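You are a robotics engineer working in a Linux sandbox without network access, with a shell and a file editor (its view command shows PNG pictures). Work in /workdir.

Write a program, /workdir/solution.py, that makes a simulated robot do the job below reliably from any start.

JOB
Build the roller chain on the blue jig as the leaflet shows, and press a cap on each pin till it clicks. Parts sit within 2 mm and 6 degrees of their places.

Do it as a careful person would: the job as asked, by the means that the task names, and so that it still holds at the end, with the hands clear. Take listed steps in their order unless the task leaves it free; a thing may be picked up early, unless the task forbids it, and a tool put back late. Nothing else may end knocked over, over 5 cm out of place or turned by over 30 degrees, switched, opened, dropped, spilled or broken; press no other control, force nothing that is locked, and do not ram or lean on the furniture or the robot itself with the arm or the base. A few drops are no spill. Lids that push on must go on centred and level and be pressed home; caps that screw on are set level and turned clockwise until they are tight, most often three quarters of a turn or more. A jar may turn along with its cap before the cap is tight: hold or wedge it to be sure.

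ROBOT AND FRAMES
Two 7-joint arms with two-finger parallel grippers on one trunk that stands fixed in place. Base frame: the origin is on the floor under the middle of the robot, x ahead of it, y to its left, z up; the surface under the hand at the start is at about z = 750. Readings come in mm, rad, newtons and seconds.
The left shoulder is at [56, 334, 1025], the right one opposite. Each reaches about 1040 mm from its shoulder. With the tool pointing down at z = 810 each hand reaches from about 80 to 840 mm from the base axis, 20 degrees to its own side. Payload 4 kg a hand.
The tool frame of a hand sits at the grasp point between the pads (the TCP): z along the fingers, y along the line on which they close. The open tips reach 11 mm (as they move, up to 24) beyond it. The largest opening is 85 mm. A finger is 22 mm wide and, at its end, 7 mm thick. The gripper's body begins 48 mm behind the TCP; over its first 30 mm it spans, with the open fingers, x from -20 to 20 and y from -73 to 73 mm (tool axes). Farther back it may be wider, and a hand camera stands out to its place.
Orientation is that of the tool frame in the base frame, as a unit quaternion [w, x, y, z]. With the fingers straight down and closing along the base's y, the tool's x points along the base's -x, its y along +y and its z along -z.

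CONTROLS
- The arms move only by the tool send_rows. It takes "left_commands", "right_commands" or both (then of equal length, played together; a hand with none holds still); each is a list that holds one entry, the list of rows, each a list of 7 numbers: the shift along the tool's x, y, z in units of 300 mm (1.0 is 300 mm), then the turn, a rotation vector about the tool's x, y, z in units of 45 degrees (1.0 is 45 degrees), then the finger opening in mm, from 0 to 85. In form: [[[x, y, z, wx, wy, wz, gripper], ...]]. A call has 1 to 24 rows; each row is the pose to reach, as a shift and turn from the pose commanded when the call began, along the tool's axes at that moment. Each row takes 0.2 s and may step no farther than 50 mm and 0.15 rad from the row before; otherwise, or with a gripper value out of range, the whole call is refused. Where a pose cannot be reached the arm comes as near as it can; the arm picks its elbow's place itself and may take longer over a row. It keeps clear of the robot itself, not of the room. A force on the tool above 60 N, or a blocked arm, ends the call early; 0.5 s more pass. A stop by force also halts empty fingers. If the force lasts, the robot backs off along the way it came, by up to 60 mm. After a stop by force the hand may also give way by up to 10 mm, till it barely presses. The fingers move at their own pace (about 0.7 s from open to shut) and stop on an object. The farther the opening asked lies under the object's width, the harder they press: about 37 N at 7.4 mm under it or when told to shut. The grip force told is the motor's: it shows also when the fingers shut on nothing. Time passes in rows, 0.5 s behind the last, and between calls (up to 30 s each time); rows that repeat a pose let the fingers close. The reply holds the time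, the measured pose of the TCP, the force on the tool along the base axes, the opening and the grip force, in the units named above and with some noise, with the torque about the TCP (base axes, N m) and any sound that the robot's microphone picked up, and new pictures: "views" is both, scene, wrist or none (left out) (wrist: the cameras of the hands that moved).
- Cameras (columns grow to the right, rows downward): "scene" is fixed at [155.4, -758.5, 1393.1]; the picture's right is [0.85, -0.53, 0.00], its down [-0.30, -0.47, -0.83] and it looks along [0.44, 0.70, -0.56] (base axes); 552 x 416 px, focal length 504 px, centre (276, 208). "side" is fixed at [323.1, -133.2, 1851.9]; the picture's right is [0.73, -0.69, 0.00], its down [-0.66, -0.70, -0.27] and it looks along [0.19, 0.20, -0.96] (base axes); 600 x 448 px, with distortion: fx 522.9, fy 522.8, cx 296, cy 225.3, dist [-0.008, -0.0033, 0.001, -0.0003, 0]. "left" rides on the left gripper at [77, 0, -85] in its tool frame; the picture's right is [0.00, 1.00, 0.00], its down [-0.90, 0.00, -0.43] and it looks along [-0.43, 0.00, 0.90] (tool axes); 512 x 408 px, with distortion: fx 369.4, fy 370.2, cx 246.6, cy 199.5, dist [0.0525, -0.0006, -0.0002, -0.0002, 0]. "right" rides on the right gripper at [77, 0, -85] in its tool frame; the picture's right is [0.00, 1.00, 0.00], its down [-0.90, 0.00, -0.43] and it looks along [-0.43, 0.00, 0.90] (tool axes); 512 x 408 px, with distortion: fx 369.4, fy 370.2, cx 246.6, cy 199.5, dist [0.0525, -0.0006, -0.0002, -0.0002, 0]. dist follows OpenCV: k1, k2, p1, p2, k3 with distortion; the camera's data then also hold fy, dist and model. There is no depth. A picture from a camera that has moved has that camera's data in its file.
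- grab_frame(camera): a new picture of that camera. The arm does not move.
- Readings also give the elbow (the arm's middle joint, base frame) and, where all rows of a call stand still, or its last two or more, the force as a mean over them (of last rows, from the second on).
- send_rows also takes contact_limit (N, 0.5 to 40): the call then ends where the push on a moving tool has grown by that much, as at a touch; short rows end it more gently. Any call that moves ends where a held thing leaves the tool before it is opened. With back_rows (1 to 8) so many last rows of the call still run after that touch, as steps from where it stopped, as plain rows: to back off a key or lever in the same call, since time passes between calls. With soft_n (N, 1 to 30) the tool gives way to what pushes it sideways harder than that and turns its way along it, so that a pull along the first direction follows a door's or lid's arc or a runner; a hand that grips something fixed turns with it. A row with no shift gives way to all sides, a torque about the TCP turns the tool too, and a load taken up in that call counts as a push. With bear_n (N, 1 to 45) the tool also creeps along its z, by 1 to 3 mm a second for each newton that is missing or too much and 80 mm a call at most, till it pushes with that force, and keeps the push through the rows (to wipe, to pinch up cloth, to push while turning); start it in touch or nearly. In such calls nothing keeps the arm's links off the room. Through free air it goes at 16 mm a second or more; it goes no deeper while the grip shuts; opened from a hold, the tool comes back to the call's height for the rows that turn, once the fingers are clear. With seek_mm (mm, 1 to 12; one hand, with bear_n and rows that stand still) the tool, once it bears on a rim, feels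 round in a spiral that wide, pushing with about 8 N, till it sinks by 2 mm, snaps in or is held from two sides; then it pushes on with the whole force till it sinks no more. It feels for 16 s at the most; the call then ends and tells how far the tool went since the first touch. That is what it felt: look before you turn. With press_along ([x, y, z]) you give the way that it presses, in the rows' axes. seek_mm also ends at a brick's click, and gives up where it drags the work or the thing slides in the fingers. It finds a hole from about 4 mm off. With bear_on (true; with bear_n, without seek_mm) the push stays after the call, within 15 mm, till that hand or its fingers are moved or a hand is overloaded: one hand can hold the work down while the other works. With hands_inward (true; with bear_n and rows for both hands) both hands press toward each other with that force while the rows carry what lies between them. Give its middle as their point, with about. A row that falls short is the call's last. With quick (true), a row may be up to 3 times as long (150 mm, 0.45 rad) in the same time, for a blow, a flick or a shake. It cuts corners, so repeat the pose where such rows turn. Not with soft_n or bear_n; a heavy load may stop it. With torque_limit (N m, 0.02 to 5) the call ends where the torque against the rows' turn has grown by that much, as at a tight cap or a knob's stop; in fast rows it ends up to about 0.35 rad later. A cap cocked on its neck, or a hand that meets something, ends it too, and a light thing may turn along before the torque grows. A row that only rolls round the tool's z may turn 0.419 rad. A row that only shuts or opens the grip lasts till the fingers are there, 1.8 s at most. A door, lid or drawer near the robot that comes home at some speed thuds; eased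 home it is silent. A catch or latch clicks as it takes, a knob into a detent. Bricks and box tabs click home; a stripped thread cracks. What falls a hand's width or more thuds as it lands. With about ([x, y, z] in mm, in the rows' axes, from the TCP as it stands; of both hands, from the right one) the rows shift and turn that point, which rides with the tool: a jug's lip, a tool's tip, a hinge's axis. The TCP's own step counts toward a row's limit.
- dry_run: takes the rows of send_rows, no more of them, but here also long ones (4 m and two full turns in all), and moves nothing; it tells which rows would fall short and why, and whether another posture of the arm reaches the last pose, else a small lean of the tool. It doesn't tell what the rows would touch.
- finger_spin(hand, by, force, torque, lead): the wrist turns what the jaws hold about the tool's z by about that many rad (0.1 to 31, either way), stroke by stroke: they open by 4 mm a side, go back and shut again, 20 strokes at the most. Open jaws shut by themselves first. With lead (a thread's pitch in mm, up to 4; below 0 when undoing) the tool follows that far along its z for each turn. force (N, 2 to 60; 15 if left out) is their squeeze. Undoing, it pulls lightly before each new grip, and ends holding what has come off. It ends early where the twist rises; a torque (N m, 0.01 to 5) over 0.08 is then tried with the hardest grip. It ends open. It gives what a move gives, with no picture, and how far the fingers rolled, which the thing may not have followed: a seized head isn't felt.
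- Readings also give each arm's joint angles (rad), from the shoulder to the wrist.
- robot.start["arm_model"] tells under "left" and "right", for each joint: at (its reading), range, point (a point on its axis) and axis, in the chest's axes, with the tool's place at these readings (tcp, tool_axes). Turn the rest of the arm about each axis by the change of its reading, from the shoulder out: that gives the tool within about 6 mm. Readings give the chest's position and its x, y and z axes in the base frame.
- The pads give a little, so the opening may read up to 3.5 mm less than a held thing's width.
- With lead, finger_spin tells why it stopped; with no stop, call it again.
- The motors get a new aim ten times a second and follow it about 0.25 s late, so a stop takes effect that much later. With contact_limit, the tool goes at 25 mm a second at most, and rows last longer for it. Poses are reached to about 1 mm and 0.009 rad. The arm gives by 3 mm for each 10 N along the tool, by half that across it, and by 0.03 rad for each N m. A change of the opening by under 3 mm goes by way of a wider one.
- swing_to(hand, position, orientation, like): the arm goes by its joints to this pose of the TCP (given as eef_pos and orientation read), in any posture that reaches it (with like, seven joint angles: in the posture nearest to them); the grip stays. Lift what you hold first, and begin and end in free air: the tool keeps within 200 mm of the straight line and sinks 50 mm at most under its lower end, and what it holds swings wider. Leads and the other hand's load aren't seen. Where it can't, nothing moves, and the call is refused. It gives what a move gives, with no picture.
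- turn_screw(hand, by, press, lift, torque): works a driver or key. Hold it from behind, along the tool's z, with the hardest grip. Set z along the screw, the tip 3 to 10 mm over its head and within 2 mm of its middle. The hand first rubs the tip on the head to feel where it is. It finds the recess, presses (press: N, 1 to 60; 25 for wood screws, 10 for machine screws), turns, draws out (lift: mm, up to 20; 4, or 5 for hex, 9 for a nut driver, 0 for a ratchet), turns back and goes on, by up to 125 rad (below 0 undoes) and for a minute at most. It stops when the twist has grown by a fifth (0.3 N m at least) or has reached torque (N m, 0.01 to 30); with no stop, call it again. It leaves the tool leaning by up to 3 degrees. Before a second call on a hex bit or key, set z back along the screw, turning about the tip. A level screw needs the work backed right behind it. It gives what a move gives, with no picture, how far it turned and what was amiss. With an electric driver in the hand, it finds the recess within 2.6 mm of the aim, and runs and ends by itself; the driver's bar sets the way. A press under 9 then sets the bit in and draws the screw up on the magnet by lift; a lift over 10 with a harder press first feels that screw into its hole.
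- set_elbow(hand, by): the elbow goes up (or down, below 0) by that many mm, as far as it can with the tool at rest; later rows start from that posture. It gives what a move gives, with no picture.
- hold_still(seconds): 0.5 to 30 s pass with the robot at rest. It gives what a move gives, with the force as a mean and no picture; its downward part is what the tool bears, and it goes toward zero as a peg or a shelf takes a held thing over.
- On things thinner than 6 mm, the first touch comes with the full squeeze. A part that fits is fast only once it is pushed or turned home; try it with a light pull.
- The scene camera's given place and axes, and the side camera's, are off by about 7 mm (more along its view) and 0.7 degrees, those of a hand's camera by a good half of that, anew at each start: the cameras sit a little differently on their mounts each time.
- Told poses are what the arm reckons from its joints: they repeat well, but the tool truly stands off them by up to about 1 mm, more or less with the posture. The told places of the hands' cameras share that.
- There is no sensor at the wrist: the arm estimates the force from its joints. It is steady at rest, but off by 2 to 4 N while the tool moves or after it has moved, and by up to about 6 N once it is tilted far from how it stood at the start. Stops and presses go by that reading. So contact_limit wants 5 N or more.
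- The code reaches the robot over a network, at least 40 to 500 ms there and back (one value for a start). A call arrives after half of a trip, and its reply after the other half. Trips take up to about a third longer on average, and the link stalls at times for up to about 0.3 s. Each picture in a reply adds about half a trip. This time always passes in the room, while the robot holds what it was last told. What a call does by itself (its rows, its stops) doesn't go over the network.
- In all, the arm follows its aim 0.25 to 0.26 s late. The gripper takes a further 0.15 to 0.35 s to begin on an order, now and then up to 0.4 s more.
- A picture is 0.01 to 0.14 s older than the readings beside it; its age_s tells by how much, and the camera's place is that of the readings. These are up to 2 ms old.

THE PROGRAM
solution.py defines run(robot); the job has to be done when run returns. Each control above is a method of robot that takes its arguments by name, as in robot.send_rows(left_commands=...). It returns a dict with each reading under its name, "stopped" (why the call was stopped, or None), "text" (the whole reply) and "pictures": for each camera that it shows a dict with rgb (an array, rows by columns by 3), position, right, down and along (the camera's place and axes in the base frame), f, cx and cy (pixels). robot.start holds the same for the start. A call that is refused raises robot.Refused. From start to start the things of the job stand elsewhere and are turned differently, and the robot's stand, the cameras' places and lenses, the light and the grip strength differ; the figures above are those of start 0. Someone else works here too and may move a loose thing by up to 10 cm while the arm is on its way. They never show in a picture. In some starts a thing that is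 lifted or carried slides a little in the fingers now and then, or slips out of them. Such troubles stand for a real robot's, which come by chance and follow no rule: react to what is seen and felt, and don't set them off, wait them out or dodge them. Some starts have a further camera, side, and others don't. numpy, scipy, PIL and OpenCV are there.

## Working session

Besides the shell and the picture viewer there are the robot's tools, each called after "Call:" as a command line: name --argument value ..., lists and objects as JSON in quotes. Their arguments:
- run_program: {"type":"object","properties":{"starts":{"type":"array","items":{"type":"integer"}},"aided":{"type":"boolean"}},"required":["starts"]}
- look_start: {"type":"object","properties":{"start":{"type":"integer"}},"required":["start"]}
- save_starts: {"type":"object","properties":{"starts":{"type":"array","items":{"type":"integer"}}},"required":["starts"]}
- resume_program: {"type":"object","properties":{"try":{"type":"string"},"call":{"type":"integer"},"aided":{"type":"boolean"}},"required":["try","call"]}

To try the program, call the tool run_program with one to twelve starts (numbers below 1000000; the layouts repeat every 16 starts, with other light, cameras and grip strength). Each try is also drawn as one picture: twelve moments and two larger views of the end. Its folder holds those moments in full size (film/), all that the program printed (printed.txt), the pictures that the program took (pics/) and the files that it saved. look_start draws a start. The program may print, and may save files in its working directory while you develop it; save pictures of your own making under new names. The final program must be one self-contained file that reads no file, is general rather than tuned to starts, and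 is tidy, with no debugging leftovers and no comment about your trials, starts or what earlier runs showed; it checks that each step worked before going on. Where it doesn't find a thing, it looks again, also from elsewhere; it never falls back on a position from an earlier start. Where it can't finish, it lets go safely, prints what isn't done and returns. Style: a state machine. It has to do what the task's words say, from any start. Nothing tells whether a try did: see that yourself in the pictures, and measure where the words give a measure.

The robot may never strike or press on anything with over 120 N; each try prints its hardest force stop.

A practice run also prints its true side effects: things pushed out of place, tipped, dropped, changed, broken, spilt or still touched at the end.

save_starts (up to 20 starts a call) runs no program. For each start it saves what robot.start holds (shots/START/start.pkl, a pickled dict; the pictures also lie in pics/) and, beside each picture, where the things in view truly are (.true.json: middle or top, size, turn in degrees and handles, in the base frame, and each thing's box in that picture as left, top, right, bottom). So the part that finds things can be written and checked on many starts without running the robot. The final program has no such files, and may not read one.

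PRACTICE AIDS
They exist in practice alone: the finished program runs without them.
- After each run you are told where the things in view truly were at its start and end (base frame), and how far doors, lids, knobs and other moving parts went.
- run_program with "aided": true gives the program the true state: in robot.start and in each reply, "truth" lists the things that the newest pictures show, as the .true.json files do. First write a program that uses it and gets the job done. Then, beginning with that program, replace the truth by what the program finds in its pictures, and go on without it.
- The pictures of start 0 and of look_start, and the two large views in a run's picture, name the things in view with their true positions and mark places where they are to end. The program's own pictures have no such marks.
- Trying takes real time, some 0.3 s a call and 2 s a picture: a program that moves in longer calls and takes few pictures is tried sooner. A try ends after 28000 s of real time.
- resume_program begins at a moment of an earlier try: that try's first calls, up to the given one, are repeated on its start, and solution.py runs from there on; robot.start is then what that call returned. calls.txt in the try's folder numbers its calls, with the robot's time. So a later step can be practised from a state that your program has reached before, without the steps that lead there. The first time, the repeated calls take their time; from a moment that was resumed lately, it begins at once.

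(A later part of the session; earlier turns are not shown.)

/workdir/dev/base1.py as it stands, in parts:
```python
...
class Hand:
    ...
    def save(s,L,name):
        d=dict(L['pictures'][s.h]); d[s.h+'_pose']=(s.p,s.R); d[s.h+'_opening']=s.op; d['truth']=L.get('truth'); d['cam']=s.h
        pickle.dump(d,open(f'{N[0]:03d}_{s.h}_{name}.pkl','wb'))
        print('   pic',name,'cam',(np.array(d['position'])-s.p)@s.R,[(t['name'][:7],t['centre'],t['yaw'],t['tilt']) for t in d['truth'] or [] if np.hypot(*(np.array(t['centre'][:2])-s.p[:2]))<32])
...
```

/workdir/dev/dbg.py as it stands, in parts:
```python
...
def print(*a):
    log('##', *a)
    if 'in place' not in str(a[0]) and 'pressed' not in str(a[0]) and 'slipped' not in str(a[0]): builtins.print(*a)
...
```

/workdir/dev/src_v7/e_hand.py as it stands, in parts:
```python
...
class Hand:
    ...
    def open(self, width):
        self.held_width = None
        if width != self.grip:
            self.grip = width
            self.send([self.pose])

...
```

View /workdir/pics/a.png

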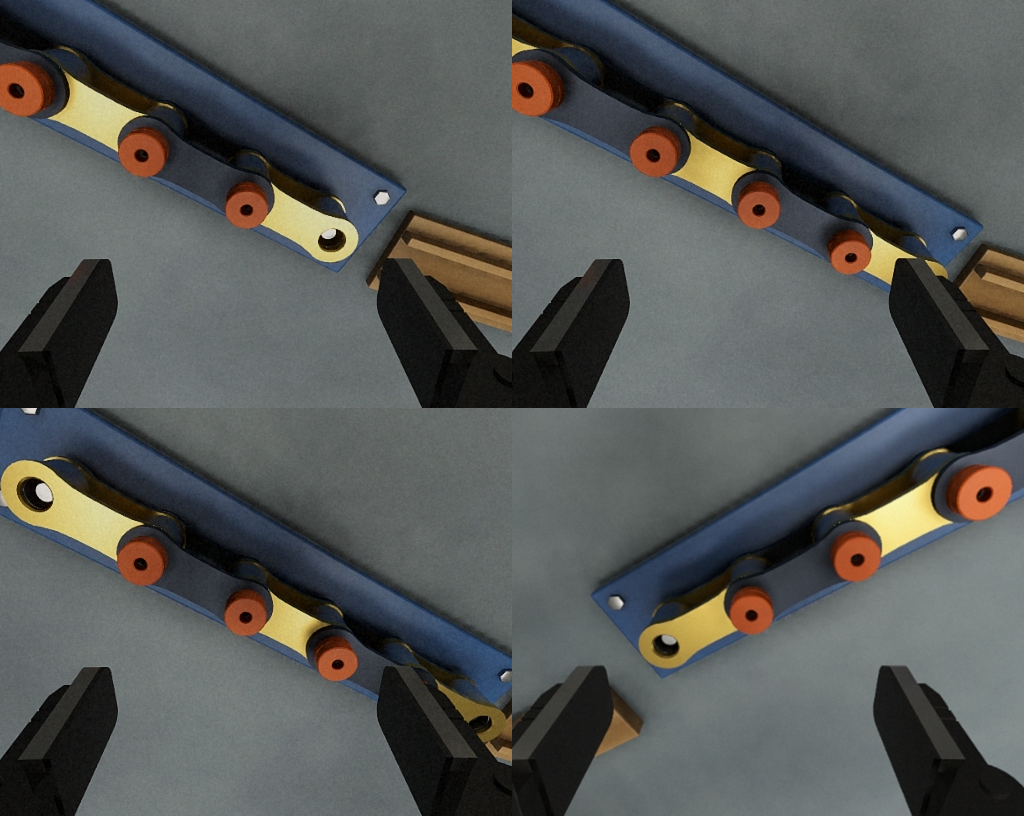

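Call:
run_program --starts '[51,52,53,54,55,57]'

```text
start 51: the program ran to its end; ended at 584 s after 366 calls; force stops 0; side effects: none; picture: runs/030_start51/film.png
truly, at the start (base frame, mm): chain pin middle [623.0, 157.0, 774.0], turned -70.0 degrees; outer plate middle [629.0, -294.0, 770.0], turned 33.0 degrees; chain pin middle [493.0, 342.0, 774.0], turned 176.0 degrees; outer plate middle [658.0, -339.0, 770.0], turned 33.0 degrees; chain pin middle [652.0, -1.0, 774.0], turned -53.0 degrees; outer plate middle [687.0, -385.0, 770.0], turned 33.0 degrees; chain pin middle [540.0, 80.0, 774.0], turned 70.0 degrees; outer plate middle [716.0, -430.0, 770.0], turned 33.0 degrees; roller link middle [425.0, -23.0, 765.0], turned -67.0 degrees; roller link middle [666.0, -185.0, 765.0], turned 127.0 degrees; roller link middle [487.0, -120.0, 765.0], turned 76.0 degrees; retaining cap middle [751.0, 1.0, 755.0], turned 67.0 degrees; retaining cap middle [534.0, -481.0, 755.0], turned -117.0 degrees; retaining cap middle [563.0, -286.0, 755.0], turned 14.0 degrees; retaining cap middle [428.0, -310.0, 755.0], turned -108.0 degrees; plate rest middle [673.0, -362.0, 759.0], turned -57.0 degrees
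truly, at the end (base frame, mm): chain pin middle [590.0, -115.0, 786.0], turned -85.0 degrees; outer plate middle [591.0, -40.0, 803.0], turned 90.0 degrees; chain pin middle [590.0, -165.0, 786.0], turned 131.0 degrees; outer plate middle [590.0, -39.0, 768.0], turned 90.0 degrees; chain pin middle [590.0, -15.0, 786.0], turned -53.0 degrees; outer plate middle [591.0, -140.0, 803.0], turned 90.0 degrees; chain pin middle [590.0, -65.0, 786.0], turned 69.0 degrees; outer plate middle [590.0, -140.0, 768.0], turned 89.0 degrees; roller link middle [590.0, -190.0, 786.0], turned -91.0 degrees; roller link middle [591.0, -90.0, 786.0], turned -90.0 degrees; roller link middle [590.0, 10.0, 786.0], turned 90.0 degrees; retaining cap middle [590.0, -15.0, 811.0], turned 64.0 degrees; retaining cap middle [590.0, -65.0, 811.0], turned -122.0 degrees; retaining cap middle [590.0, -165.0, 811.0], turned 14.0 degrees; retaining cap middle [590.0, -115.0, 811.0], turned -108.0 degrees; vee block middle [350.0, -750.0, 771.0], turned 0.0 degrees
pin 4 is in place
pin 3 is in place
pin 2 is in place
pin 1 is in place
lower plate 2 is in place
lower plate 1 is in place
roller link 3 is in place
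roller link 2 is in place
roller link 1 is in place
upper plate 2 is in place
upper plate 1 is in place
cap 4 is in place
cap 1 is in place
cap 2 is in place
cap 3 is in place
cap 1 is pressed home
cap 2 is pressed home
cap 3 is pressed home
cap 4 is pressed home
The chain is built and all four caps have clicked.

start 52: the program ran to its end; ended at 846 s after 466 calls; force stops 0; side effects: none; picture: runs/030_start52/film.png
truly, at the start (base frame, mm): chain pin middle [691.0, 96.0, 774.0], turned -7.0 degrees; outer plate middle [513.0, -307.0, 770.0], turned -33.0 degrees; chain pin middle [683.0, 216.0, 774.0], turned -19.0 degrees; outer plate middle [483.0, -352.0, 770.0], turned -33.0 degrees; chain pin middle [419.0, -45.0, 774.0], turned -50.0 degrees; outer plate middle [453.0, -397.0, 770.0], turned -33.0 degrees; chain pin middle [560.0, 294.0, 774.0], turned -179.0 degrees; outer plate middle [424.0, -442.0, 770.0], turned -33.0 degrees; roller link middle [632.0, 323.0, 765.0], turned 40.0 degrees; roller link middle [605.0, 58.0, 765.0], turned -108.0 degrees; roller link middle [582.0, 215.0, 765.0], turned 107.0 degrees; retaining cap middle [701.0, -226.0, 755.0], turned 178.0 degrees; retaining cap middle [710.0, -118.0, 755.0], turned -86.0 degrees; retaining cap middle [629.0, -118.0, 755.0], turned 95.0 degrees; retaining cap middle [475.0, -18.0, 755.0], turned 93.0 degrees; pin stand middle [500.0, 260.0, 763.0], turned -90.0 degrees
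truly, at the end (base frame, mm): chain pin middle [540.0, -15.0, 786.0], turned -8.0 degrees; outer plate middle [540.0, 10.0, 768.0], turned 90.0 degrees; chain pin middle [540.0, 35.0, 786.0], turned -16.0 degrees; outer plate middle [540.0, -90.0, 768.0], turned 90.0 degrees; chain pin middle [540.0, -65.0, 786.0], turned -49.0 degrees; outer plate middle [540.0, 10.0, 803.0], turned 90.0 degrees; chain pin middle [540.0, -115.0, 786.0], turned 166.0 degrees; outer plate middle [540.0, -90.0, 803.0], turned 90.0 degrees; roller link middle [540.0, -140.0, 786.0], turned -90.0 degrees; roller link middle [540.0, -40.0, 786.0], turned -90.0 degrees; roller link middle [540.0, 61.0, 786.0], turned 90.0 degrees; retaining cap middle [540.0, 35.0, 811.0], turned 173.0 degrees; retaining cap middle [540.0, -15.0, 811.0], turned -87.0 degrees; retaining cap middle [540.0, -115.0, 811.0], turned 95.0 degrees; retaining cap middle [540.0, -65.0, 811.0], turned 93.0 degrees; plate rest middle [469.0, -375.0, 759.0], turned -124.0 degrees
pin 2 is in place
pin 4 is in place
pin 3 is in place
pin 1 is in place
lower plate 2 is in place
lower plate 1 is in place
roller link 2 is in place
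roller link 3 is in place
roller link 1 is in place
upper plate 2 is in place
A plate slipped out of the fingers.
upper plate 1 is in place
cap 2 is in place
cap 1 is in place
cap 4 is in place
cap 3 is in place
cap 1 is pressed home
cap 2 is pressed home
cap 3 is pressed home
cap 4 is pressed home
The chain is built and all four caps have clicked.

start 53: the program ran to its end; ended at 565 s after 353 calls; force stops 0; side effects: none; picture: runs/030_start53/film.png
truly, at the start (base frame, mm): chain pin middle [506.0, 245.0, 774.0], turned 156.0 degrees; outer plate middle [549.0, -257.0, 770.0], turned 9.0 degrees; chain pin middle [807.0, 235.0, 774.0], turned -17.0 degrees; outer plate middle [557.0, -311.0, 770.0], turned 9.0 degrees; chain pin middle [649.0, 104.0, 786.0], turned -164.0 degrees; outer plate middle [565.0, -364.0, 770.0], turned 9.0 degrees; chain pin middle [746.0, 170.0, 774.0], turned -1.0 degrees; outer plate middle [573.0, -417.0, 770.0], turned 9.0 degrees; roller link middle [713.0, 380.0, 765.0], turned 122.0 degrees; roller link middle [531.0, -21.0, 765.0], turned -56.0 degrees; roller link middle [771.0, -21.0, 765.0], turned 161.0 degrees; retaining cap middle [761.0, -120.0, 755.0], turned -120.0 degrees; retaining cap middle [805.0, 129.0, 755.0], turned -63.0 degrees; retaining cap middle [722.0, -307.0, 755.0], turned -34.0 degrees; retaining cap middle [733.0, -262.0, 755.0], turned 54.0 degrees; pin stand middle [600.0, 310.0, 763.0], turned -90.0 degrees
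truly, at the end (base frame, mm): chain pin middle [640.0, -65.0, 786.0], turned 141.0 degrees; outer plate middle [640.0, -40.0, 768.0], turned 90.0 degrees; chain pin middle [640.0, -15.0, 786.0], turned -18.0 degrees; outer plate middle [640.0, 61.0, 768.0], turned 90.0 degrees; chain pin middle [640.0, 85.0, 786.0], turned -148.0 degrees; outer plate middle [640.0, -40.0, 803.0], turned 90.0 degrees; chain pin middle [640.0, 35.0, 786.0], turned -1.0 degrees; outer plate middle [640.0, 60.0, 803.0], turned 90.0 degrees; roller link middle [640.0, 10.0, 786.0], turned 90.0 degrees; roller link middle [640.0, 110.0, 786.0], turned -90.0 degrees; roller link middle [640.0, -89.0, 786.0], turned 90.0 degrees; retaining cap middle [640.0, -65.0, 811.0], turned -119.0 degrees; retaining cap middle [640.0, 85.0, 811.0], turned -64.0 degrees; retaining cap middle [640.0, 35.0, 811.0], turned -3.0 degrees; retaining cap middle [640.0, -15.0, 811.0], turned 53.0 degrees; vee block middle [400.0, -650.0, 771.0], turned 0.0 degrees
pin 4 is in place
pin 3 is in place
pin 2 is in place
pin 1 is in place
lower plate 1 is in place
lower plate 2 is in place
roller link 3 is in place
roller link 2 is in place
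roller link 1 is in place
upper plate 1 is in place
upper plate 2 is in place
cap 1 is in place
cap 4 is in place
cap 2 is in place
cap 3 is in place
cap 1 is pressed home
cap 2 is pressed home
cap 3 is pressed home
cap 4 is pressed home
The chain is built and all four caps have clicked.

start 54: the program ran to its end; ended at 675 s after 362 calls; force stops 0; side effects: none; picture: runs/030_start54/film.png
truly, at the start (base frame, mm): chain pin middle [606.0, 142.0, 774.0], turned -127.0 degrees; outer plate middle [494.0, -190.0, 770.0], turned -33.0 degrees; chain pin middle [632.0, 212.0, 774.0], turned 76.0 degrees; outer plate middle [465.0, -236.0, 770.0], turned -33.0 degrees; chain pin middle [594.0, 236.0, 774.0], turned 99.0 degrees; outer plate middle [436.0, -281.0, 770.0], turned -33.0 degrees; chain pin middle [680.0, -53.0, 774.0], turned -67.0 degrees; outer plate middle [406.0, -327.0, 770.0], turned -33.0 degrees; roller link middle [560.0, 449.0, 765.0], turned 17.0 degrees; roller link middle [652.0, 344.0, 765.0], turned -92.0 degrees; roller link middle [450.0, -1.0, 765.0], turned -107.0 degrees; retaining cap middle [512.0, 24.0, 755.0], turned -3.0 degrees; retaining cap middle [727.0, -144.0, 755.0], turned 2.0 degrees; retaining cap middle [612.0, -411.0, 755.0], turned -110.0 degrees; retaining cap middle [674.0, -134.0, 755.0], turned -25.0 degrees; plate rest middle [450.0, -258.0, 759.0], turned -123.0 degrees
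truly, at the end (base frame, mm): chain pin middle [590.0, -65.0, 786.0], turned -129.0 degrees; outer plate middle [590.0, 10.0, 768.0], turned 90.0 degrees; chain pin middle [590.0, 35.0, 786.0], turned 81.0 degrees; outer plate middle [590.0, -90.0, 768.0], turned 90.0 degrees; chain pin middle [590.0, -115.0, 786.0], turned 85.0 degrees; outer plate middle [590.0, 10.0, 803.0], turned 90.0 degrees; chain pin middle [590.0, -15.0, 786.0], turned -72.0 degrees; outer plate middle [590.0, -90.0, 803.0], turned 90.0 degrees; roller link middle [590.0, -140.0, 786.0], turned -90.0 degrees; roller link middle [590.0, 61.0, 786.0], turned -90.0 degrees; roller link middle [590.0, -40.0, 786.0], turned -90.0 degrees; retaining cap middle [590.0, 35.0, 811.0], turned -4.0 degrees; retaining cap middle [590.0, -65.0, 811.0], turned -3.0 degrees; retaining cap middle [590.0, -15.0, 811.0], turned -96.0 degrees; retaining cap middle [590.0, -115.0, 811.0], turned -25.0 degrees; vee block middle [350.0, -700.0, 771.0], turned 0.0 degrees
pin 3 is in place
pin 4 is in place
pin 2 is in place
pin 1 is in place
lower plate 2 is in place
lower plate 1 is in place
roller link 2 is in place
roller link 3 is in place
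roller link 1 is in place
upper plate 2 is in place
upper plate 1 is in place
cap 4 is in place
cap 1 is in place
cap 2 is in place
cap 3 is in place
cap 1 is pressed home
cap 2 is pressed home
cap 3 is pressed home
cap 4 is pressed home
The chain is built and all four caps have clicked.

start 55: the program ran to its end; ended at 2245 s after 1283 calls; force stops 0; side effects: none; picture: runs/030_start55/film.png
truly, at the start (base frame, mm): chain pin middle [547.0, 236.0, 774.0], turned -116.0 degrees; outer plate middle [538.0, -218.0, 770.0], turned 21.0 degrees; chain pin middle [707.0, 146.0, 774.0], turned -72.0 degrees; outer plate middle [557.0, -269.0, 770.0], turned 21.0 degrees; chain pin middle [586.0, 76.0, 774.0], turned -39.0 degrees; outer plate middle [576.0, -319.0, 770.0], turned 21.0 degrees; chain pin middle [509.0, 90.0, 774.0], turned -157.0 degrees; outer plate middle [595.0, -370.0, 770.0], turned 21.0 degrees; roller link middle [763.0, 414.0, 765.0], turned -8.0 degrees; roller link middle [684.0, 349.0, 765.0], turned 100.0 degrees; roller link middle [736.0, 247.0, 765.0], turned 123.0 degrees; retaining cap middle [738.0, -93.0, 755.0], turned -131.0 degrees; retaining cap middle [537.0, 29.0, 755.0], turned -74.0 degrees; retaining cap middle [582.0, -92.0, 755.0], turned 138.0 degrees; retaining cap middle [740.0, -6.0, 755.0], turned -75.0 degrees; plate rest middle [566.0, -294.0, 759.0], turned -69.0 degrees
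truly, at the end (base frame, mm): chain pin middle [420.0, 40.0, 774.0], turned -95.0 degrees; outer plate middle [538.0, -218.0, 770.0], turned 21.0 degrees; chain pin middle [640.0, -15.0, 786.0], turned -102.0 degrees; outer plate middle [557.0, -269.0, 770.0], turned 21.0 degrees; chain pin middle [640.0, -65.0, 786.0], turned -38.0 degrees; outer plate middle [576.0, -319.0, 770.0], turned 21.0 degrees; chain pin middle [640.0, -115.0, 786.0], turned -157.0 degrees; outer plate middle [595.0, -370.0, 770.0], turned 21.0 degrees; roller link middle [763.0, 414.0, 765.0], turned -8.0 degrees; roller link middle [684.0, 349.0, 765.0], turned 100.0 degrees; roller link middle [736.0, 247.0, 765.0], turned 123.0 degrees; retaining cap middle [738.0, -93.0, 755.0], turned -131.0 degrees; retaining cap middle [537.0, 29.0, 755.0], turned -74.0 degrees; retaining cap middle [582.0, -92.0, 755.0], turned 138.0 degrees; retaining cap middle [740.0, -6.0, 755.0], turned -75.0 degrees; vee block middle [400.0, -700.0, 771.0], turned 0.0 degrees
pin 1 is in place
pin 2 is in place
pin 3 is in place
No pin was found that the hands can take.
Not done: pin 4, lower plate 1, lower plate 2, roller link 1, roller link 2, roller link 3, upper plate 1, upper plate 2, cap 1, cap 2, cap 3, cap 4

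start 57: the program ran to its end; ended at 916 s after 532 calls; force stops 0; side effects: none; picture: runs/030_start57/film.png
truly, at the start (base frame, mm): chain pin middle [748.0, 76.0, 774.0], turned 86.0 degrees; outer plate middle [567.0, -370.0, 770.0], turned -5.0 degrees; chain pin middle [452.0, 129.0, 774.0], turned 170.0 degrees; outer plate middle [562.0, -423.0, 770.0], turned -5.0 degrees; chain pin middle [534.0, 44.0, 774.0], turned 157.0 degrees; outer plate middle [558.0, -477.0, 770.0], turned -5.0 degrees; chain pin middle [712.0, -78.0, 774.0], turned 16.0 degrees; outer plate middle [554.0, -531.0, 770.0], turned -5.0 degrees; roller link middle [471.0, -180.0, 765.0], turned -17.0 degrees; roller link middle [679.0, 34.0, 765.0], turned -56.0 degrees; roller link middle [769.0, 180.0, 765.0], turned 116.0 degrees; retaining cap middle [382.0, -38.0, 755.0], turned -127.0 degrees; retaining cap middle [380.0, -407.0, 755.0], turned 119.0 degrees; retaining cap middle [656.0, -375.0, 755.0], turned -60.0 degrees; retaining cap middle [630.0, -463.0, 755.0], turned 126.0 degrees; pin stand middle [550.0, 160.0, 763.0], turned -90.0 degrees
truly, at the end (base frame, mm): chain pin middle [590.0, -65.0, 786.0], turned 87.0 degrees; outer plate middle [567.0, -370.0, 770.0], turned -5.0 degrees; chain pin middle [452.0, 129.0, 774.0], turned 170.0 degrees; outer plate middle [562.0, -423.0, 770.0], turned -5.0 degrees; chain pin middle [534.0, 44.0, 774.0], turned 157.0 degrees; outer plate middle [558.0, -477.0, 770.0], turned -5.0 degrees; chain pin middle [712.0, -78.0, 774.0], turned 16.0 degrees; outer plate middle [554.0, -531.0, 770.0], turned -5.0 degrees; roller link middle [471.0, -180.0, 765.0], turned -17.0 degrees;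 roller link middle [679.0, 34.0, 765.0], turned -56.0 degrees; roller link middle [769.0, 180.0, 765.0], turned 116.0 degrees; retaining cap middle [382.0, -38.0, 755.0], turned -127.0 degrees; retaining cap middle [380.0, -407.0, 755.0], turned 119.0 degrees; retaining cap middle [656.0, -375.0, 755.0], turned -60.0 degrees; retaining cap middle [630.0, -463.0, 755.0], turned 126.0 degrees; plate rest middle [560.0, -450.0, 759.0], turned -95.0 degrees
pin 4 is in place
No pin was found that the hands can take.
Not done: pin 1, pin 2, pin 3, lower plate 1, lower plate 2, roller link 1, roller link 2, roller link 3, upper plate 1, upper plate 2, cap 1, cap 2, cap 3, cap 4
```

View /workdir/runs/030_start57/film.png

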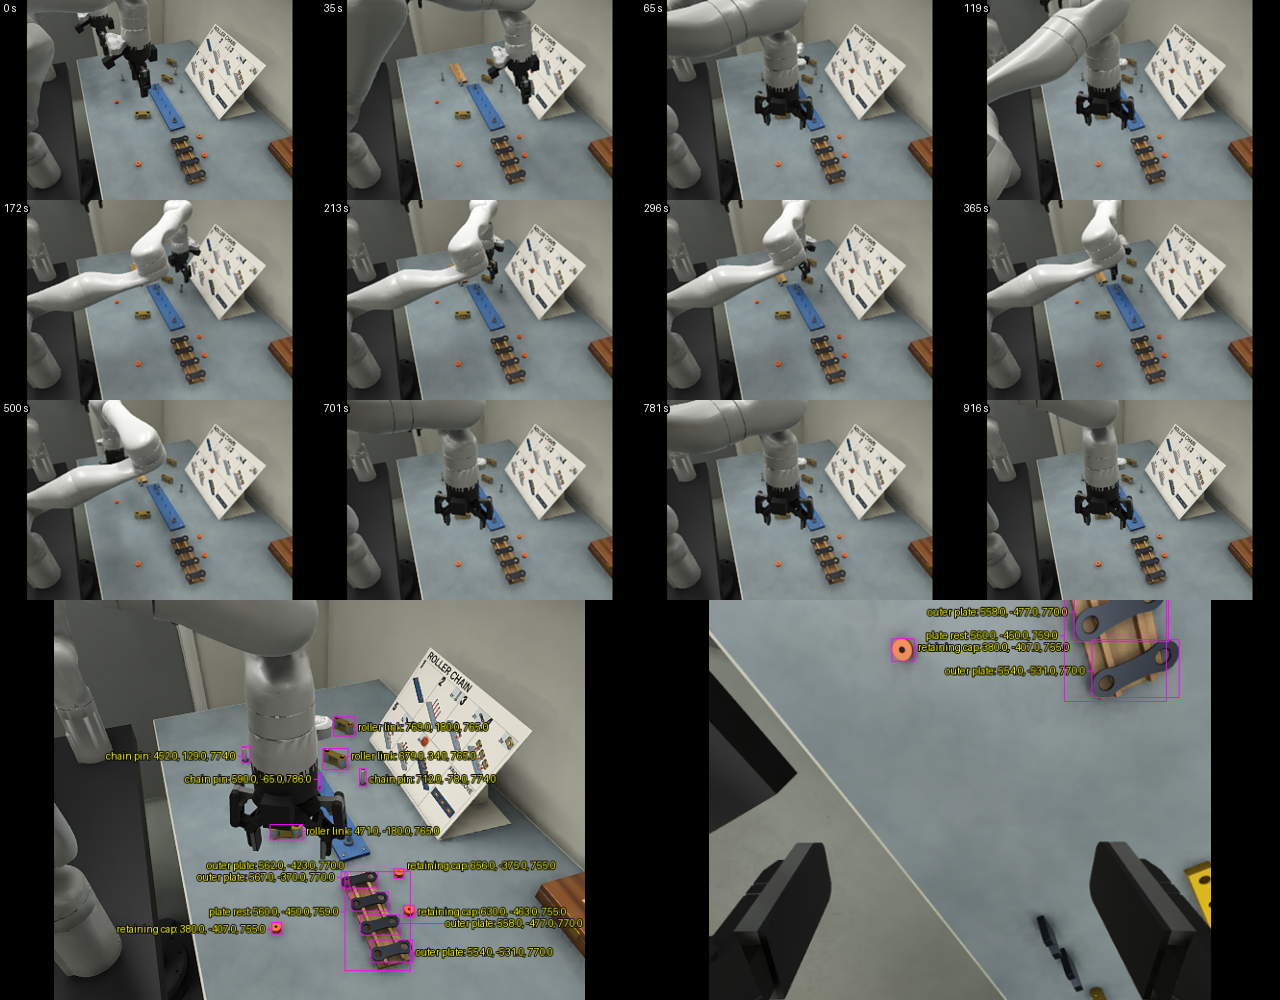

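```bash
cd /workdir/dev; cat > mp.py <<'EOF'
import sys,glob
from PIL import Image,ImageDraw
run,a,b=sys.argv[1],int(sys.argv[2]),int(sys.argv[3]); cols=int(sys.argv[4]) if len(sys.argv)>4 else 4; sc=float(sys.argv[5]) if len(sys.argv)>5 else 1
F=sorted((f for f in glob.glob(f'/workdir/runs/{run}/pics/*.png') if f[:-4].split('_')[-1] in('left','right')),key=lambda f:int(f.split('/')[-1].split('_')[0]))
F=[f for f in F if not f.split('/')[-1].startswith('000')]
print(len(F)); F=F[a:b]; w,h=int(512*sc),int(408*sc)
W=Image.new('RGB',(w*cols,h*((len(F)+cols-1)//cols)))
for k,f in enumerate(F):
    im=Image.open(f).convert('RGB').resize((w,h),Image.LANCZOS); ImageDraw.Draw(im).text((3,3),f"{a+k}:"+f.split('/')[-1][:-4],fill=(255,255,0)); W.paste(im,(k%cols*w,k//cols*h))
W.save('/workdir/pics/a.png')
EOF
python3 mp.py 030_start57 18 34
```

```text
94
```

View /workdir/pics/a.png

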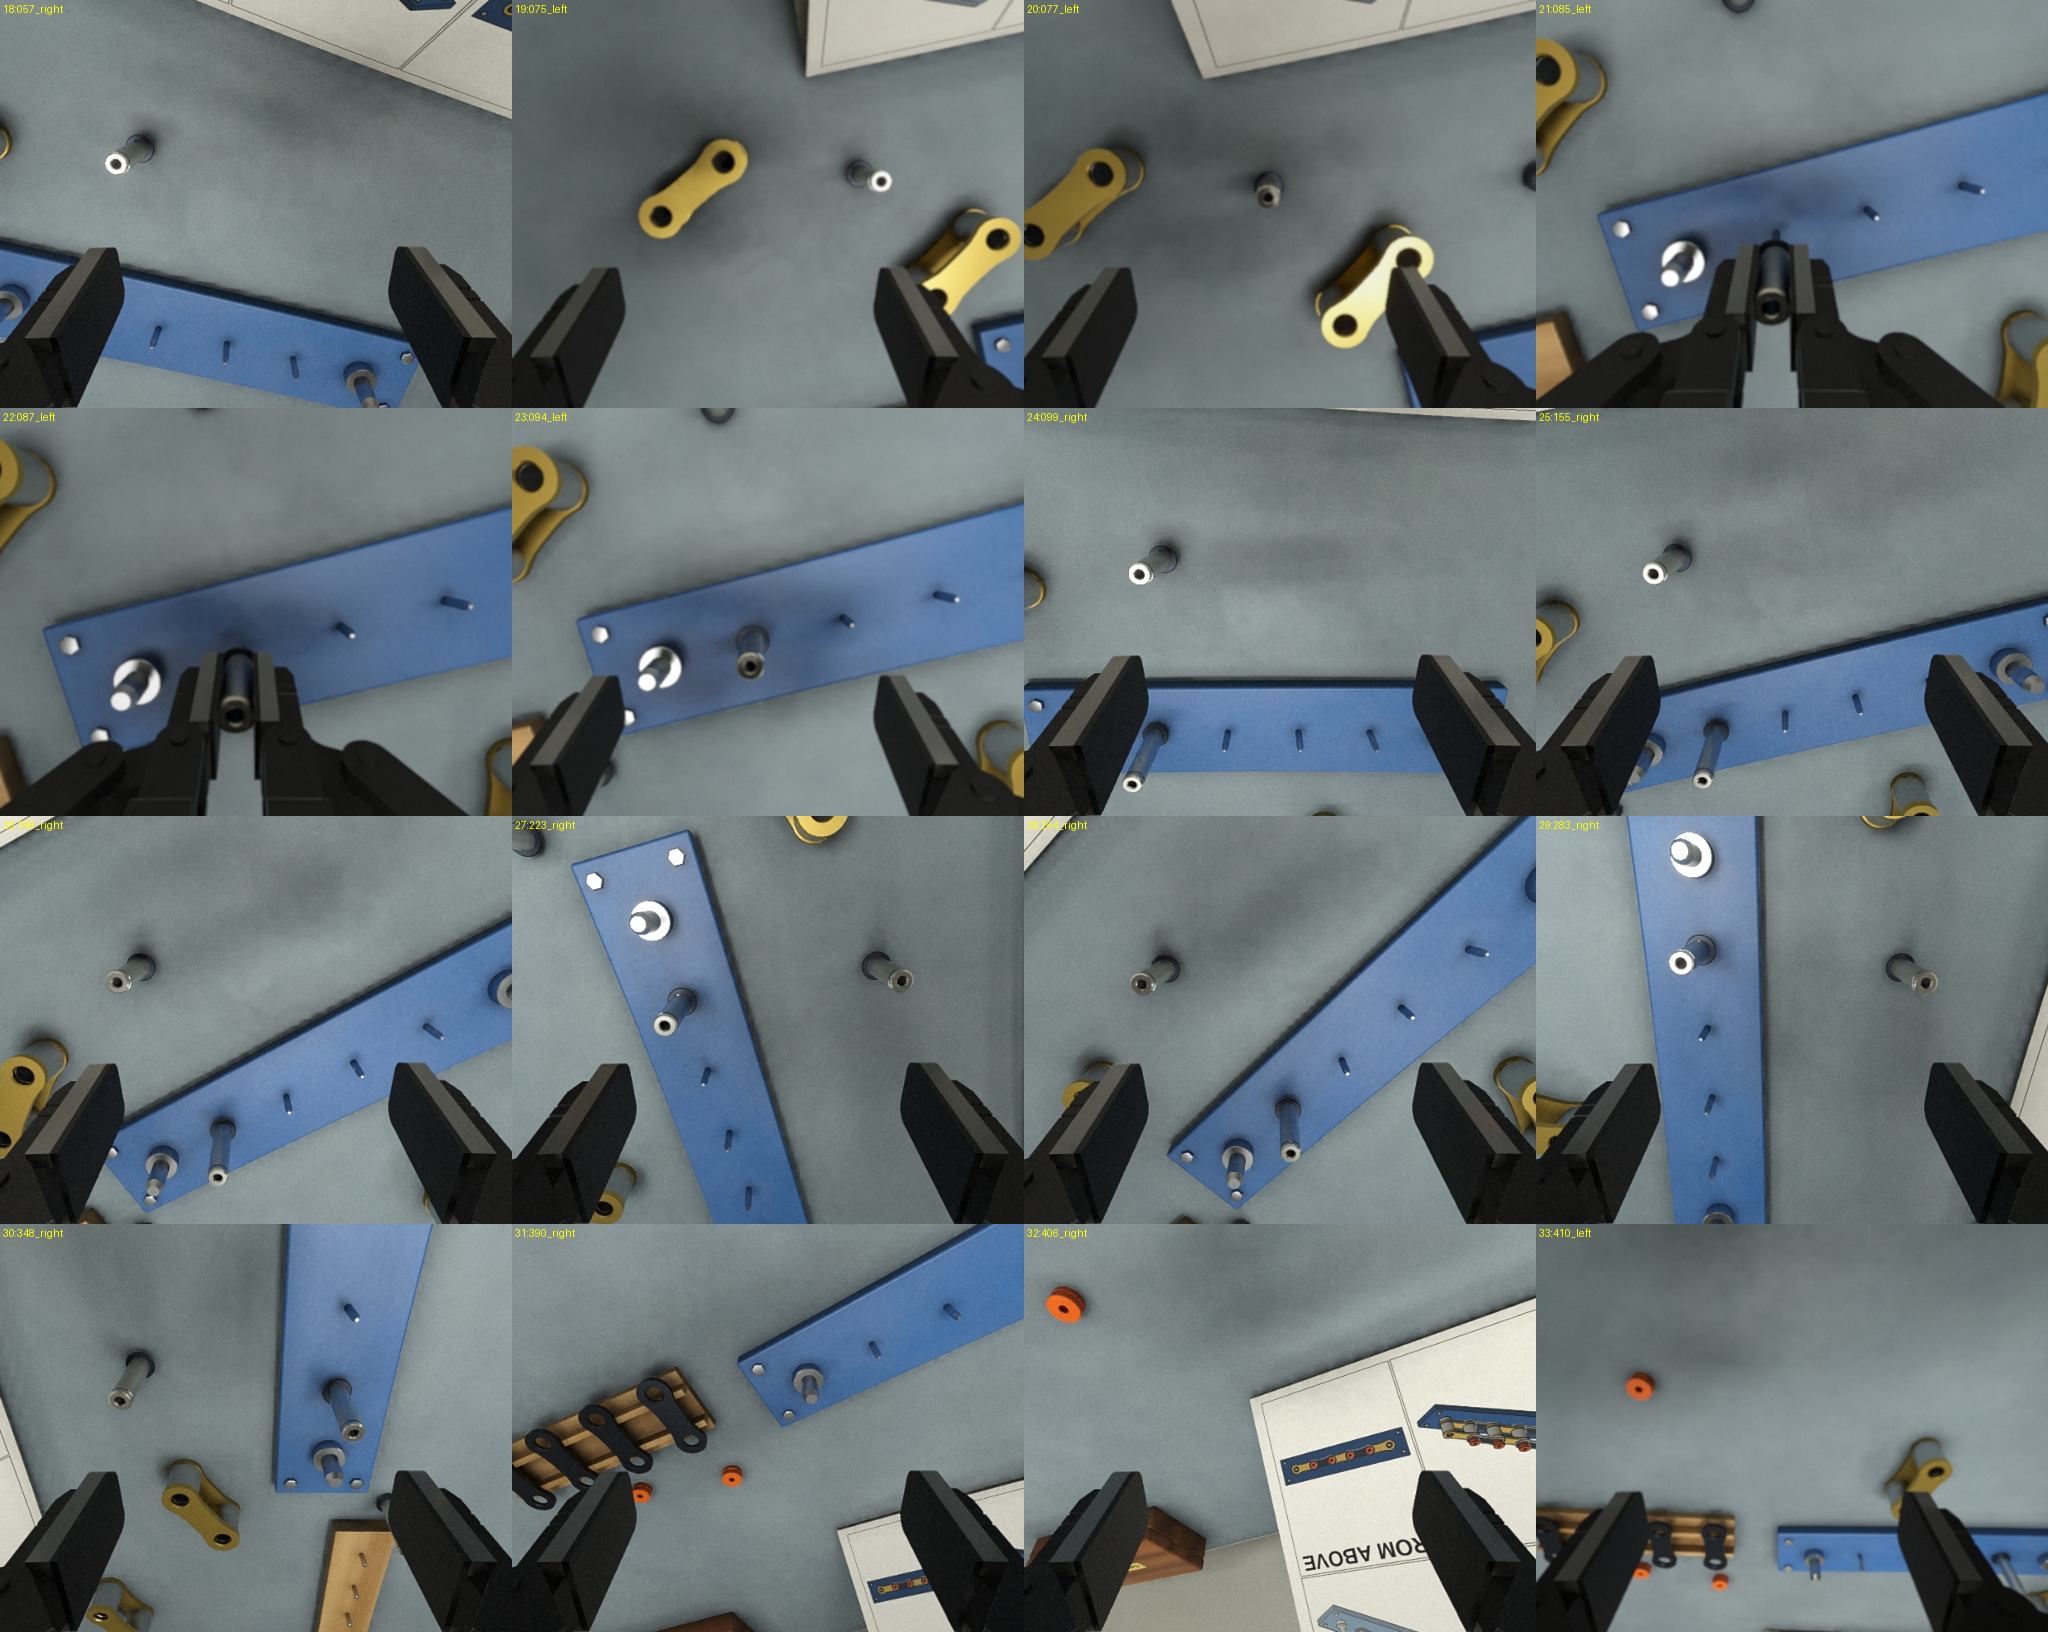

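```bash
cd /workdir/runs/030_start57; ls; sed -n 1,130p calls.txt | awk '{printf "%s:%s:%s ", $1,$2,substr($4,1,4)}'; echo; cat pics/057_right.json; cd /workdir/dev; cat build.py; cat dbg.py; cat mkresume.sh; cat resume.py
```

```text
calls.txt
film
film.png
pics
printed.txt
solution.py
1:2.4:set_ 2:6.6:send 3:9.7:send 4:10.0:grab 5:12.2:send 6:12.5:grab 7:14.8:send 8:15.1:grab 9:17.2:send 10:17.5:grab 11:20.3:send 12:20.5:grab 13:22.9:send 14:26.6:send 15:26.9:grab 16:29.1:send 17:29.5:grab 18:31.6:send 19:31.9:grab 20:34.8:send 21:35.1:grab 22:37.8:send 23:38.0:grab 24:44.4:send 25:44.6:grab 26:47.6:send 27:48.0:grab 28:51.6:send 29:51.8:grab 30:54.6:send 31:54.9:grab 32:58.4:send 33:62.0:send 34:62.2:grab 35:65.2:send 36:65.5:grab 37:70.1:send 38:70.3:grab 39:74.2:send 40:74.4:grab 41:93.7:send 42:96.3:set_ 43:100.2:send 44:100.5:grab 45:102.5:send 46:103.6:set_ 47:104.6:send 48:105.7:set_ 49:106.8:send 50:108.1:set_ 51:109.1:send 52:110.2:set_ 53:111.2:send 54:112.2:set_ 55:113.3:send 56:114.7:set_ 57:118.8:send 58:122.1:send 59:122.3:grab 60:124.4:send 61:124.7:grab 62:128.1:send 63:129.4:send 64:131.8:send 65:133.2:send 66:136.1:send 67:136.4:grab 68:137.7:send 69:137.9:grab 70:139.3:send 71:141.6:send 72:143.0:send 73:144.3:send 74:145.9:send 75:146.2:grab 76:150.9:send 77:154.2:set_ 78:158.1:send 79:158.3:grab 80:160.7:send 81:161.8:set_ 82:162.9:send 83:164.2:set_ 84:165.2:send 85:166.8:set_ 86:167.8:send 87:168.9:set_ 88:170.6:send 89:171.7:set_ 90:172.7:send 91:174.2:set_ 92:175.4:send 93:176.5:set_ 94:177.5:send 95:178.6:set_ 96:179.6:send 97:181.2:set_ 98:182.2:send 99:183.3:set_ 100:184.3:send 101:185.3:set_ 102:186.3:send 103:188.1:set_ 104:189.0:send 105:190.1:set_ 106:191.1:send 107:192.1:set_ 108:193.1:send 109:194.9:set_ 110:195.9:send 111:196.9:set_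 112:197.9:send 113:199.0:set_ 114:200.0:send 115:201.8:set_ 116:202.8:send 117:203.9:set_ 118:204.8:send 119:205.9:set_ 120:206.9:send 121:208.8:set_ 122:209.8:send 123:210.9:set_ 124:211.9:send 125:213.0:set_ 126:213.9:send 127:215.8:set_ 128:217.6:send 129:217.9:grab 130:219.9:set_ 
{"position": [776.4, -133.5, 985.3], "right": [0.2632, -0.9648, 0.0017], "down": [-0.9193, -0.2503, 0.3036], "along": [-0.2925, -0.0815, -0.9528], "f": 369.4, "cx": 246.6, "cy": 199.5, "fy": 370.2, "dist": [0.0525, -0.0006, -0.0002, -0.0002, 0], "model": "radial", "age_s": 0.032}import glob,sys,re
s=''.join(open(f).read().rstrip('\n')+'\n\n\n' for f in sorted(glob.glob('/workdir/dev/src/[a-z]_*.py'))).rstrip('\n')+'\n'
def before(mark,line):
    global s
    assert s.count(mark)==1,(mark,s.count(mark)); i=s.index(mark); j=s.rindex('\n',0,i)+1
    ind=re.match(' *',s[j:]).group(); s=s[:j]+ind+line+'\n'+s[j:]
if len(sys.argv)>1:
    job=s[s.index('    # ---- states'):]; states=re.findall(r'\n    def (\w+)\(self\)',job)
    before("if norm(error[:2]) <","log('     align err',error*[1,1,1,57,57,57],'jig',(seat@slot.pose.inverse()).pos-self.scene.jig.pose.pos)")
    before("return (seen.credit or 0) > least","log(f'     check {slot.name} {seen.credit or 0:.2f}',seen.pose.twist_from(seat)*[1,1,1,57,57,57])")
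    before("return self.hand.clicked if self.plan","log(f'     gap {self.gap():.1f}')")
    before("return pose if mark >","log(f'     held {mark:.2f} change',pose.twist_from(hold)*[1,1,1,57,57,57])")
    s+=f'STATES={states}\n'+open('/workdir/dev/dbg.py').read()
if len(sys.argv)>2: s+=f'\nMAXDROPS,CHANCE={sys.argv[2]}\n'+open('/workdir/dev/drops.py').read()
open('/workdir/solution.py','w').write(s); compile(s,'s','exec'); print(len(s.splitlines()),'lines')


# ==== development only
import builtins, pickle, time, traceback
np.set_printoptions(suppress=True, precision=1, linewidth=250)
_N = [0]
def log(*a):
    with open('log.txt', 'a') as f: builtins.print(*a, file=f)
def print(*a):
    log('##', *a)
    if 'in place' not in str(a[0]) and 'pressed' not in str(a[0]) and 'slipped' not in str(a[0]): builtins.print(*a)
def fp(p): return f"{p.pos} {(tool_angles(p.rot) / DEG).round()}"
def ft(t): return f"{t.shape.name}{t.pose.pos.round()}t{np.degrees(np.arccos(np.clip(t.pose.rot[2, 2], -1, 1))):.0f}c{t.credit or 0:.2f}"
_JOB = [None]
class Spy:
    def __init__(s, r): s.r = r; s.start = r.start; s.Refused = r.Refused
    def __getattr__(s, n):
        f = getattr(s.r, n)
        def g(**k):
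            L = f(**k); _N[0] += 1
            if n == 'grab_frame' and 'heard' in L['text']: log('     PICTURE', [l for l in L['text'].splitlines() if 'heard' in l])
            if n == 'grab_frame':
                J = _JOB[0]; H = J.hands[k['camera'] == 'right']; d = dict(L['pictures'][H.name])
                d.update({'cam': H.name, H.name + '_pose': (H.pose.pos, H.pose.rot), H.name + '_opening': H.opening, 'truth': L.get('truth'), 'mount': (H.mount.pos, H.mount.rot), 'grey': H.grey, 'state': J.statename,
                          'hold': J.hold and (J.hold.pos, J.hold.rot), 'shape': J.plan and J.plan.part.shape.name, 'slot': J.plan and J.plan.slot and J.plan.slot.name,
                          'things': J.scene and [(t.shape.name, t.pose.pos, t.pose.rot, t.credit, next((x.name for x, u in J.scene.built.items() if u is t), None)) for t in J.scene.things()]})
                pickle.dump(d, open(f'{_N[0]:03d}_{J.statename}.pkl', 'wb')); log(f'  {_N[0]} pic')
                return L
            h = k.get('hand') or ('left' if 'left_commands' in k else 'right'); w, x, y, z = L[h + '_orientation']
            extra = ' | '.join(l[:170] for l in L['text'].split('\n') if not l.startswith(('t:', 'left_', 'right_', 'chest', 'left joints', 'right joints', 'truth', 'stopped in row')))
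            st = L['stopped'] and ('CONTACT' if 'force on the tool changed' in L['stopped'] else L['stopped'][:150])
            log(f"  {_N[0]} t{L['t']:.0f} {n[:4]} {h[0]} {fp(Pose(L[h + '_eef_pos'], Rotation.from_quat([x, y, z, w]).as_matrix()))} op{L[h + '_opening']} F{np.round(L[h + '_contact_force']).astype(int)}", ' '.join(f'{a[:4]}{b}' for a, b in k.items() if 'comm' not in a and a not in ('hand', 'press_along')), st or '', extra)
            return L
        return g
def _wrap(name):
    f = getattr(Job, name)
    def g(s):
        s.statename = name; P = s.plan
        log(name.upper(), (f"{ft(P.part)} {P.hand.name[0]} pick {fp(P.pick)} put {fp(P.put)} {P.slot and P.slot.name} cost {P.cost:.1f}{'' if P.opening else ' DRAG'}" if name in ('look', 'grasp', 'drag') else ''))
        return f(s)
    setattr(Job, name, g)
for _n in STATES: _wrap(_n)
_upd = Scene.update
def _update(s, *a, **k):
    old = list(s.loose); t0 = time.process_time(); _upd(s, *a, **k)
    log(f"     update {time.process_time() - t0:.1f}s", *['-' + ft(t) for t in old if t not in s.loose], *['+' + ft(t) for t in s.loose if t not in old])
Scene.update = _update
def run(robot):
    J = _JOB[0] = Job(Spy(robot)); J.statename = 'init'
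    try: J.run()
    except Exception: log(traceback.format_exc()); builtins.print(traceback.format_exc()[-600:])
    import resource; log('END', time.process_time(), resource.getrusage(resource.RUSAGE_SELF).ru_maxrss // 1024, 'MB')
#!/bin/bash
# mkresume.sh RUN AT KNOWN
cd /workdir/dev; python3 build.py dev; echo "RUN, AT, KNOWN = '$1', $2, $3" >> ../solution.py; cat resume.py >> ../solution.py


# ==== development only: go on from a logged picture
import glob
def run(robot):
    def raw(f): return pickle.load(open(f, 'rb'))
    D = f'/workdir/runs/{RUN}'; spy = Spy(robot); _N[0] = AT
    spy.start = {**raw(f"/workdir/shots/{int(RUN.split('start')[1]) % 16}/start.pkl"), **{k: v for k, v in robot.start.items() if k != 'pictures'}}
    J = _JOB[0] = Job(spy); J.statename = 'init'
    for f in sorted(glob.glob(D + '/*_look.pkl'))[:40]:
        d = raw(f); H = J.hands[d['cam'] == 'right']; H.mount, H.grey = Pose(*d['mount']), d['grey']
    for H in J.hands: H.grip = round(H.opening)
    V = [View(d, Pose(*d[d['cam'] + '_pose']), 85, H.mount, H.grey) for d in map(raw, sorted(glob.glob(D + '/*_survey.pkl'))) for H in [J.hands[d['cam'] == 'right']]]
    d = raw(glob.glob(D + f'/{KNOWN:03d}_*.pkl')[0]); SH = {s.name: s for s in (PIN, CAP, PLATE, LINK, JIG, STAND, REST)}
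    J.hand = J.hands[d['cam'] == 'right']; J.scene = Scene(Thing(JIG, Pose(*d['things'][0][1:3])), V)
    for n, p, r, c, b in d['things']:
        t = Thing(SH[n], Pose(p, r)); t.credit = c
        if b: J.scene.built[next(x for x in SLOTS if x.name == b)] = t
        elif t.shape in STANCES: J.scene.loose.append(t)
    J.plan_search(J.scene.jig.pose.pos); J.survey = J.choose
    try: J.run()
    except Exception: log(traceback.format_exc()); builtins.print(traceback.format_exc()[-600:])
```

```bash
cd /workdir/dev; python3 mp.py 030_start55 40 64 6 0.65
```

```text
227
```

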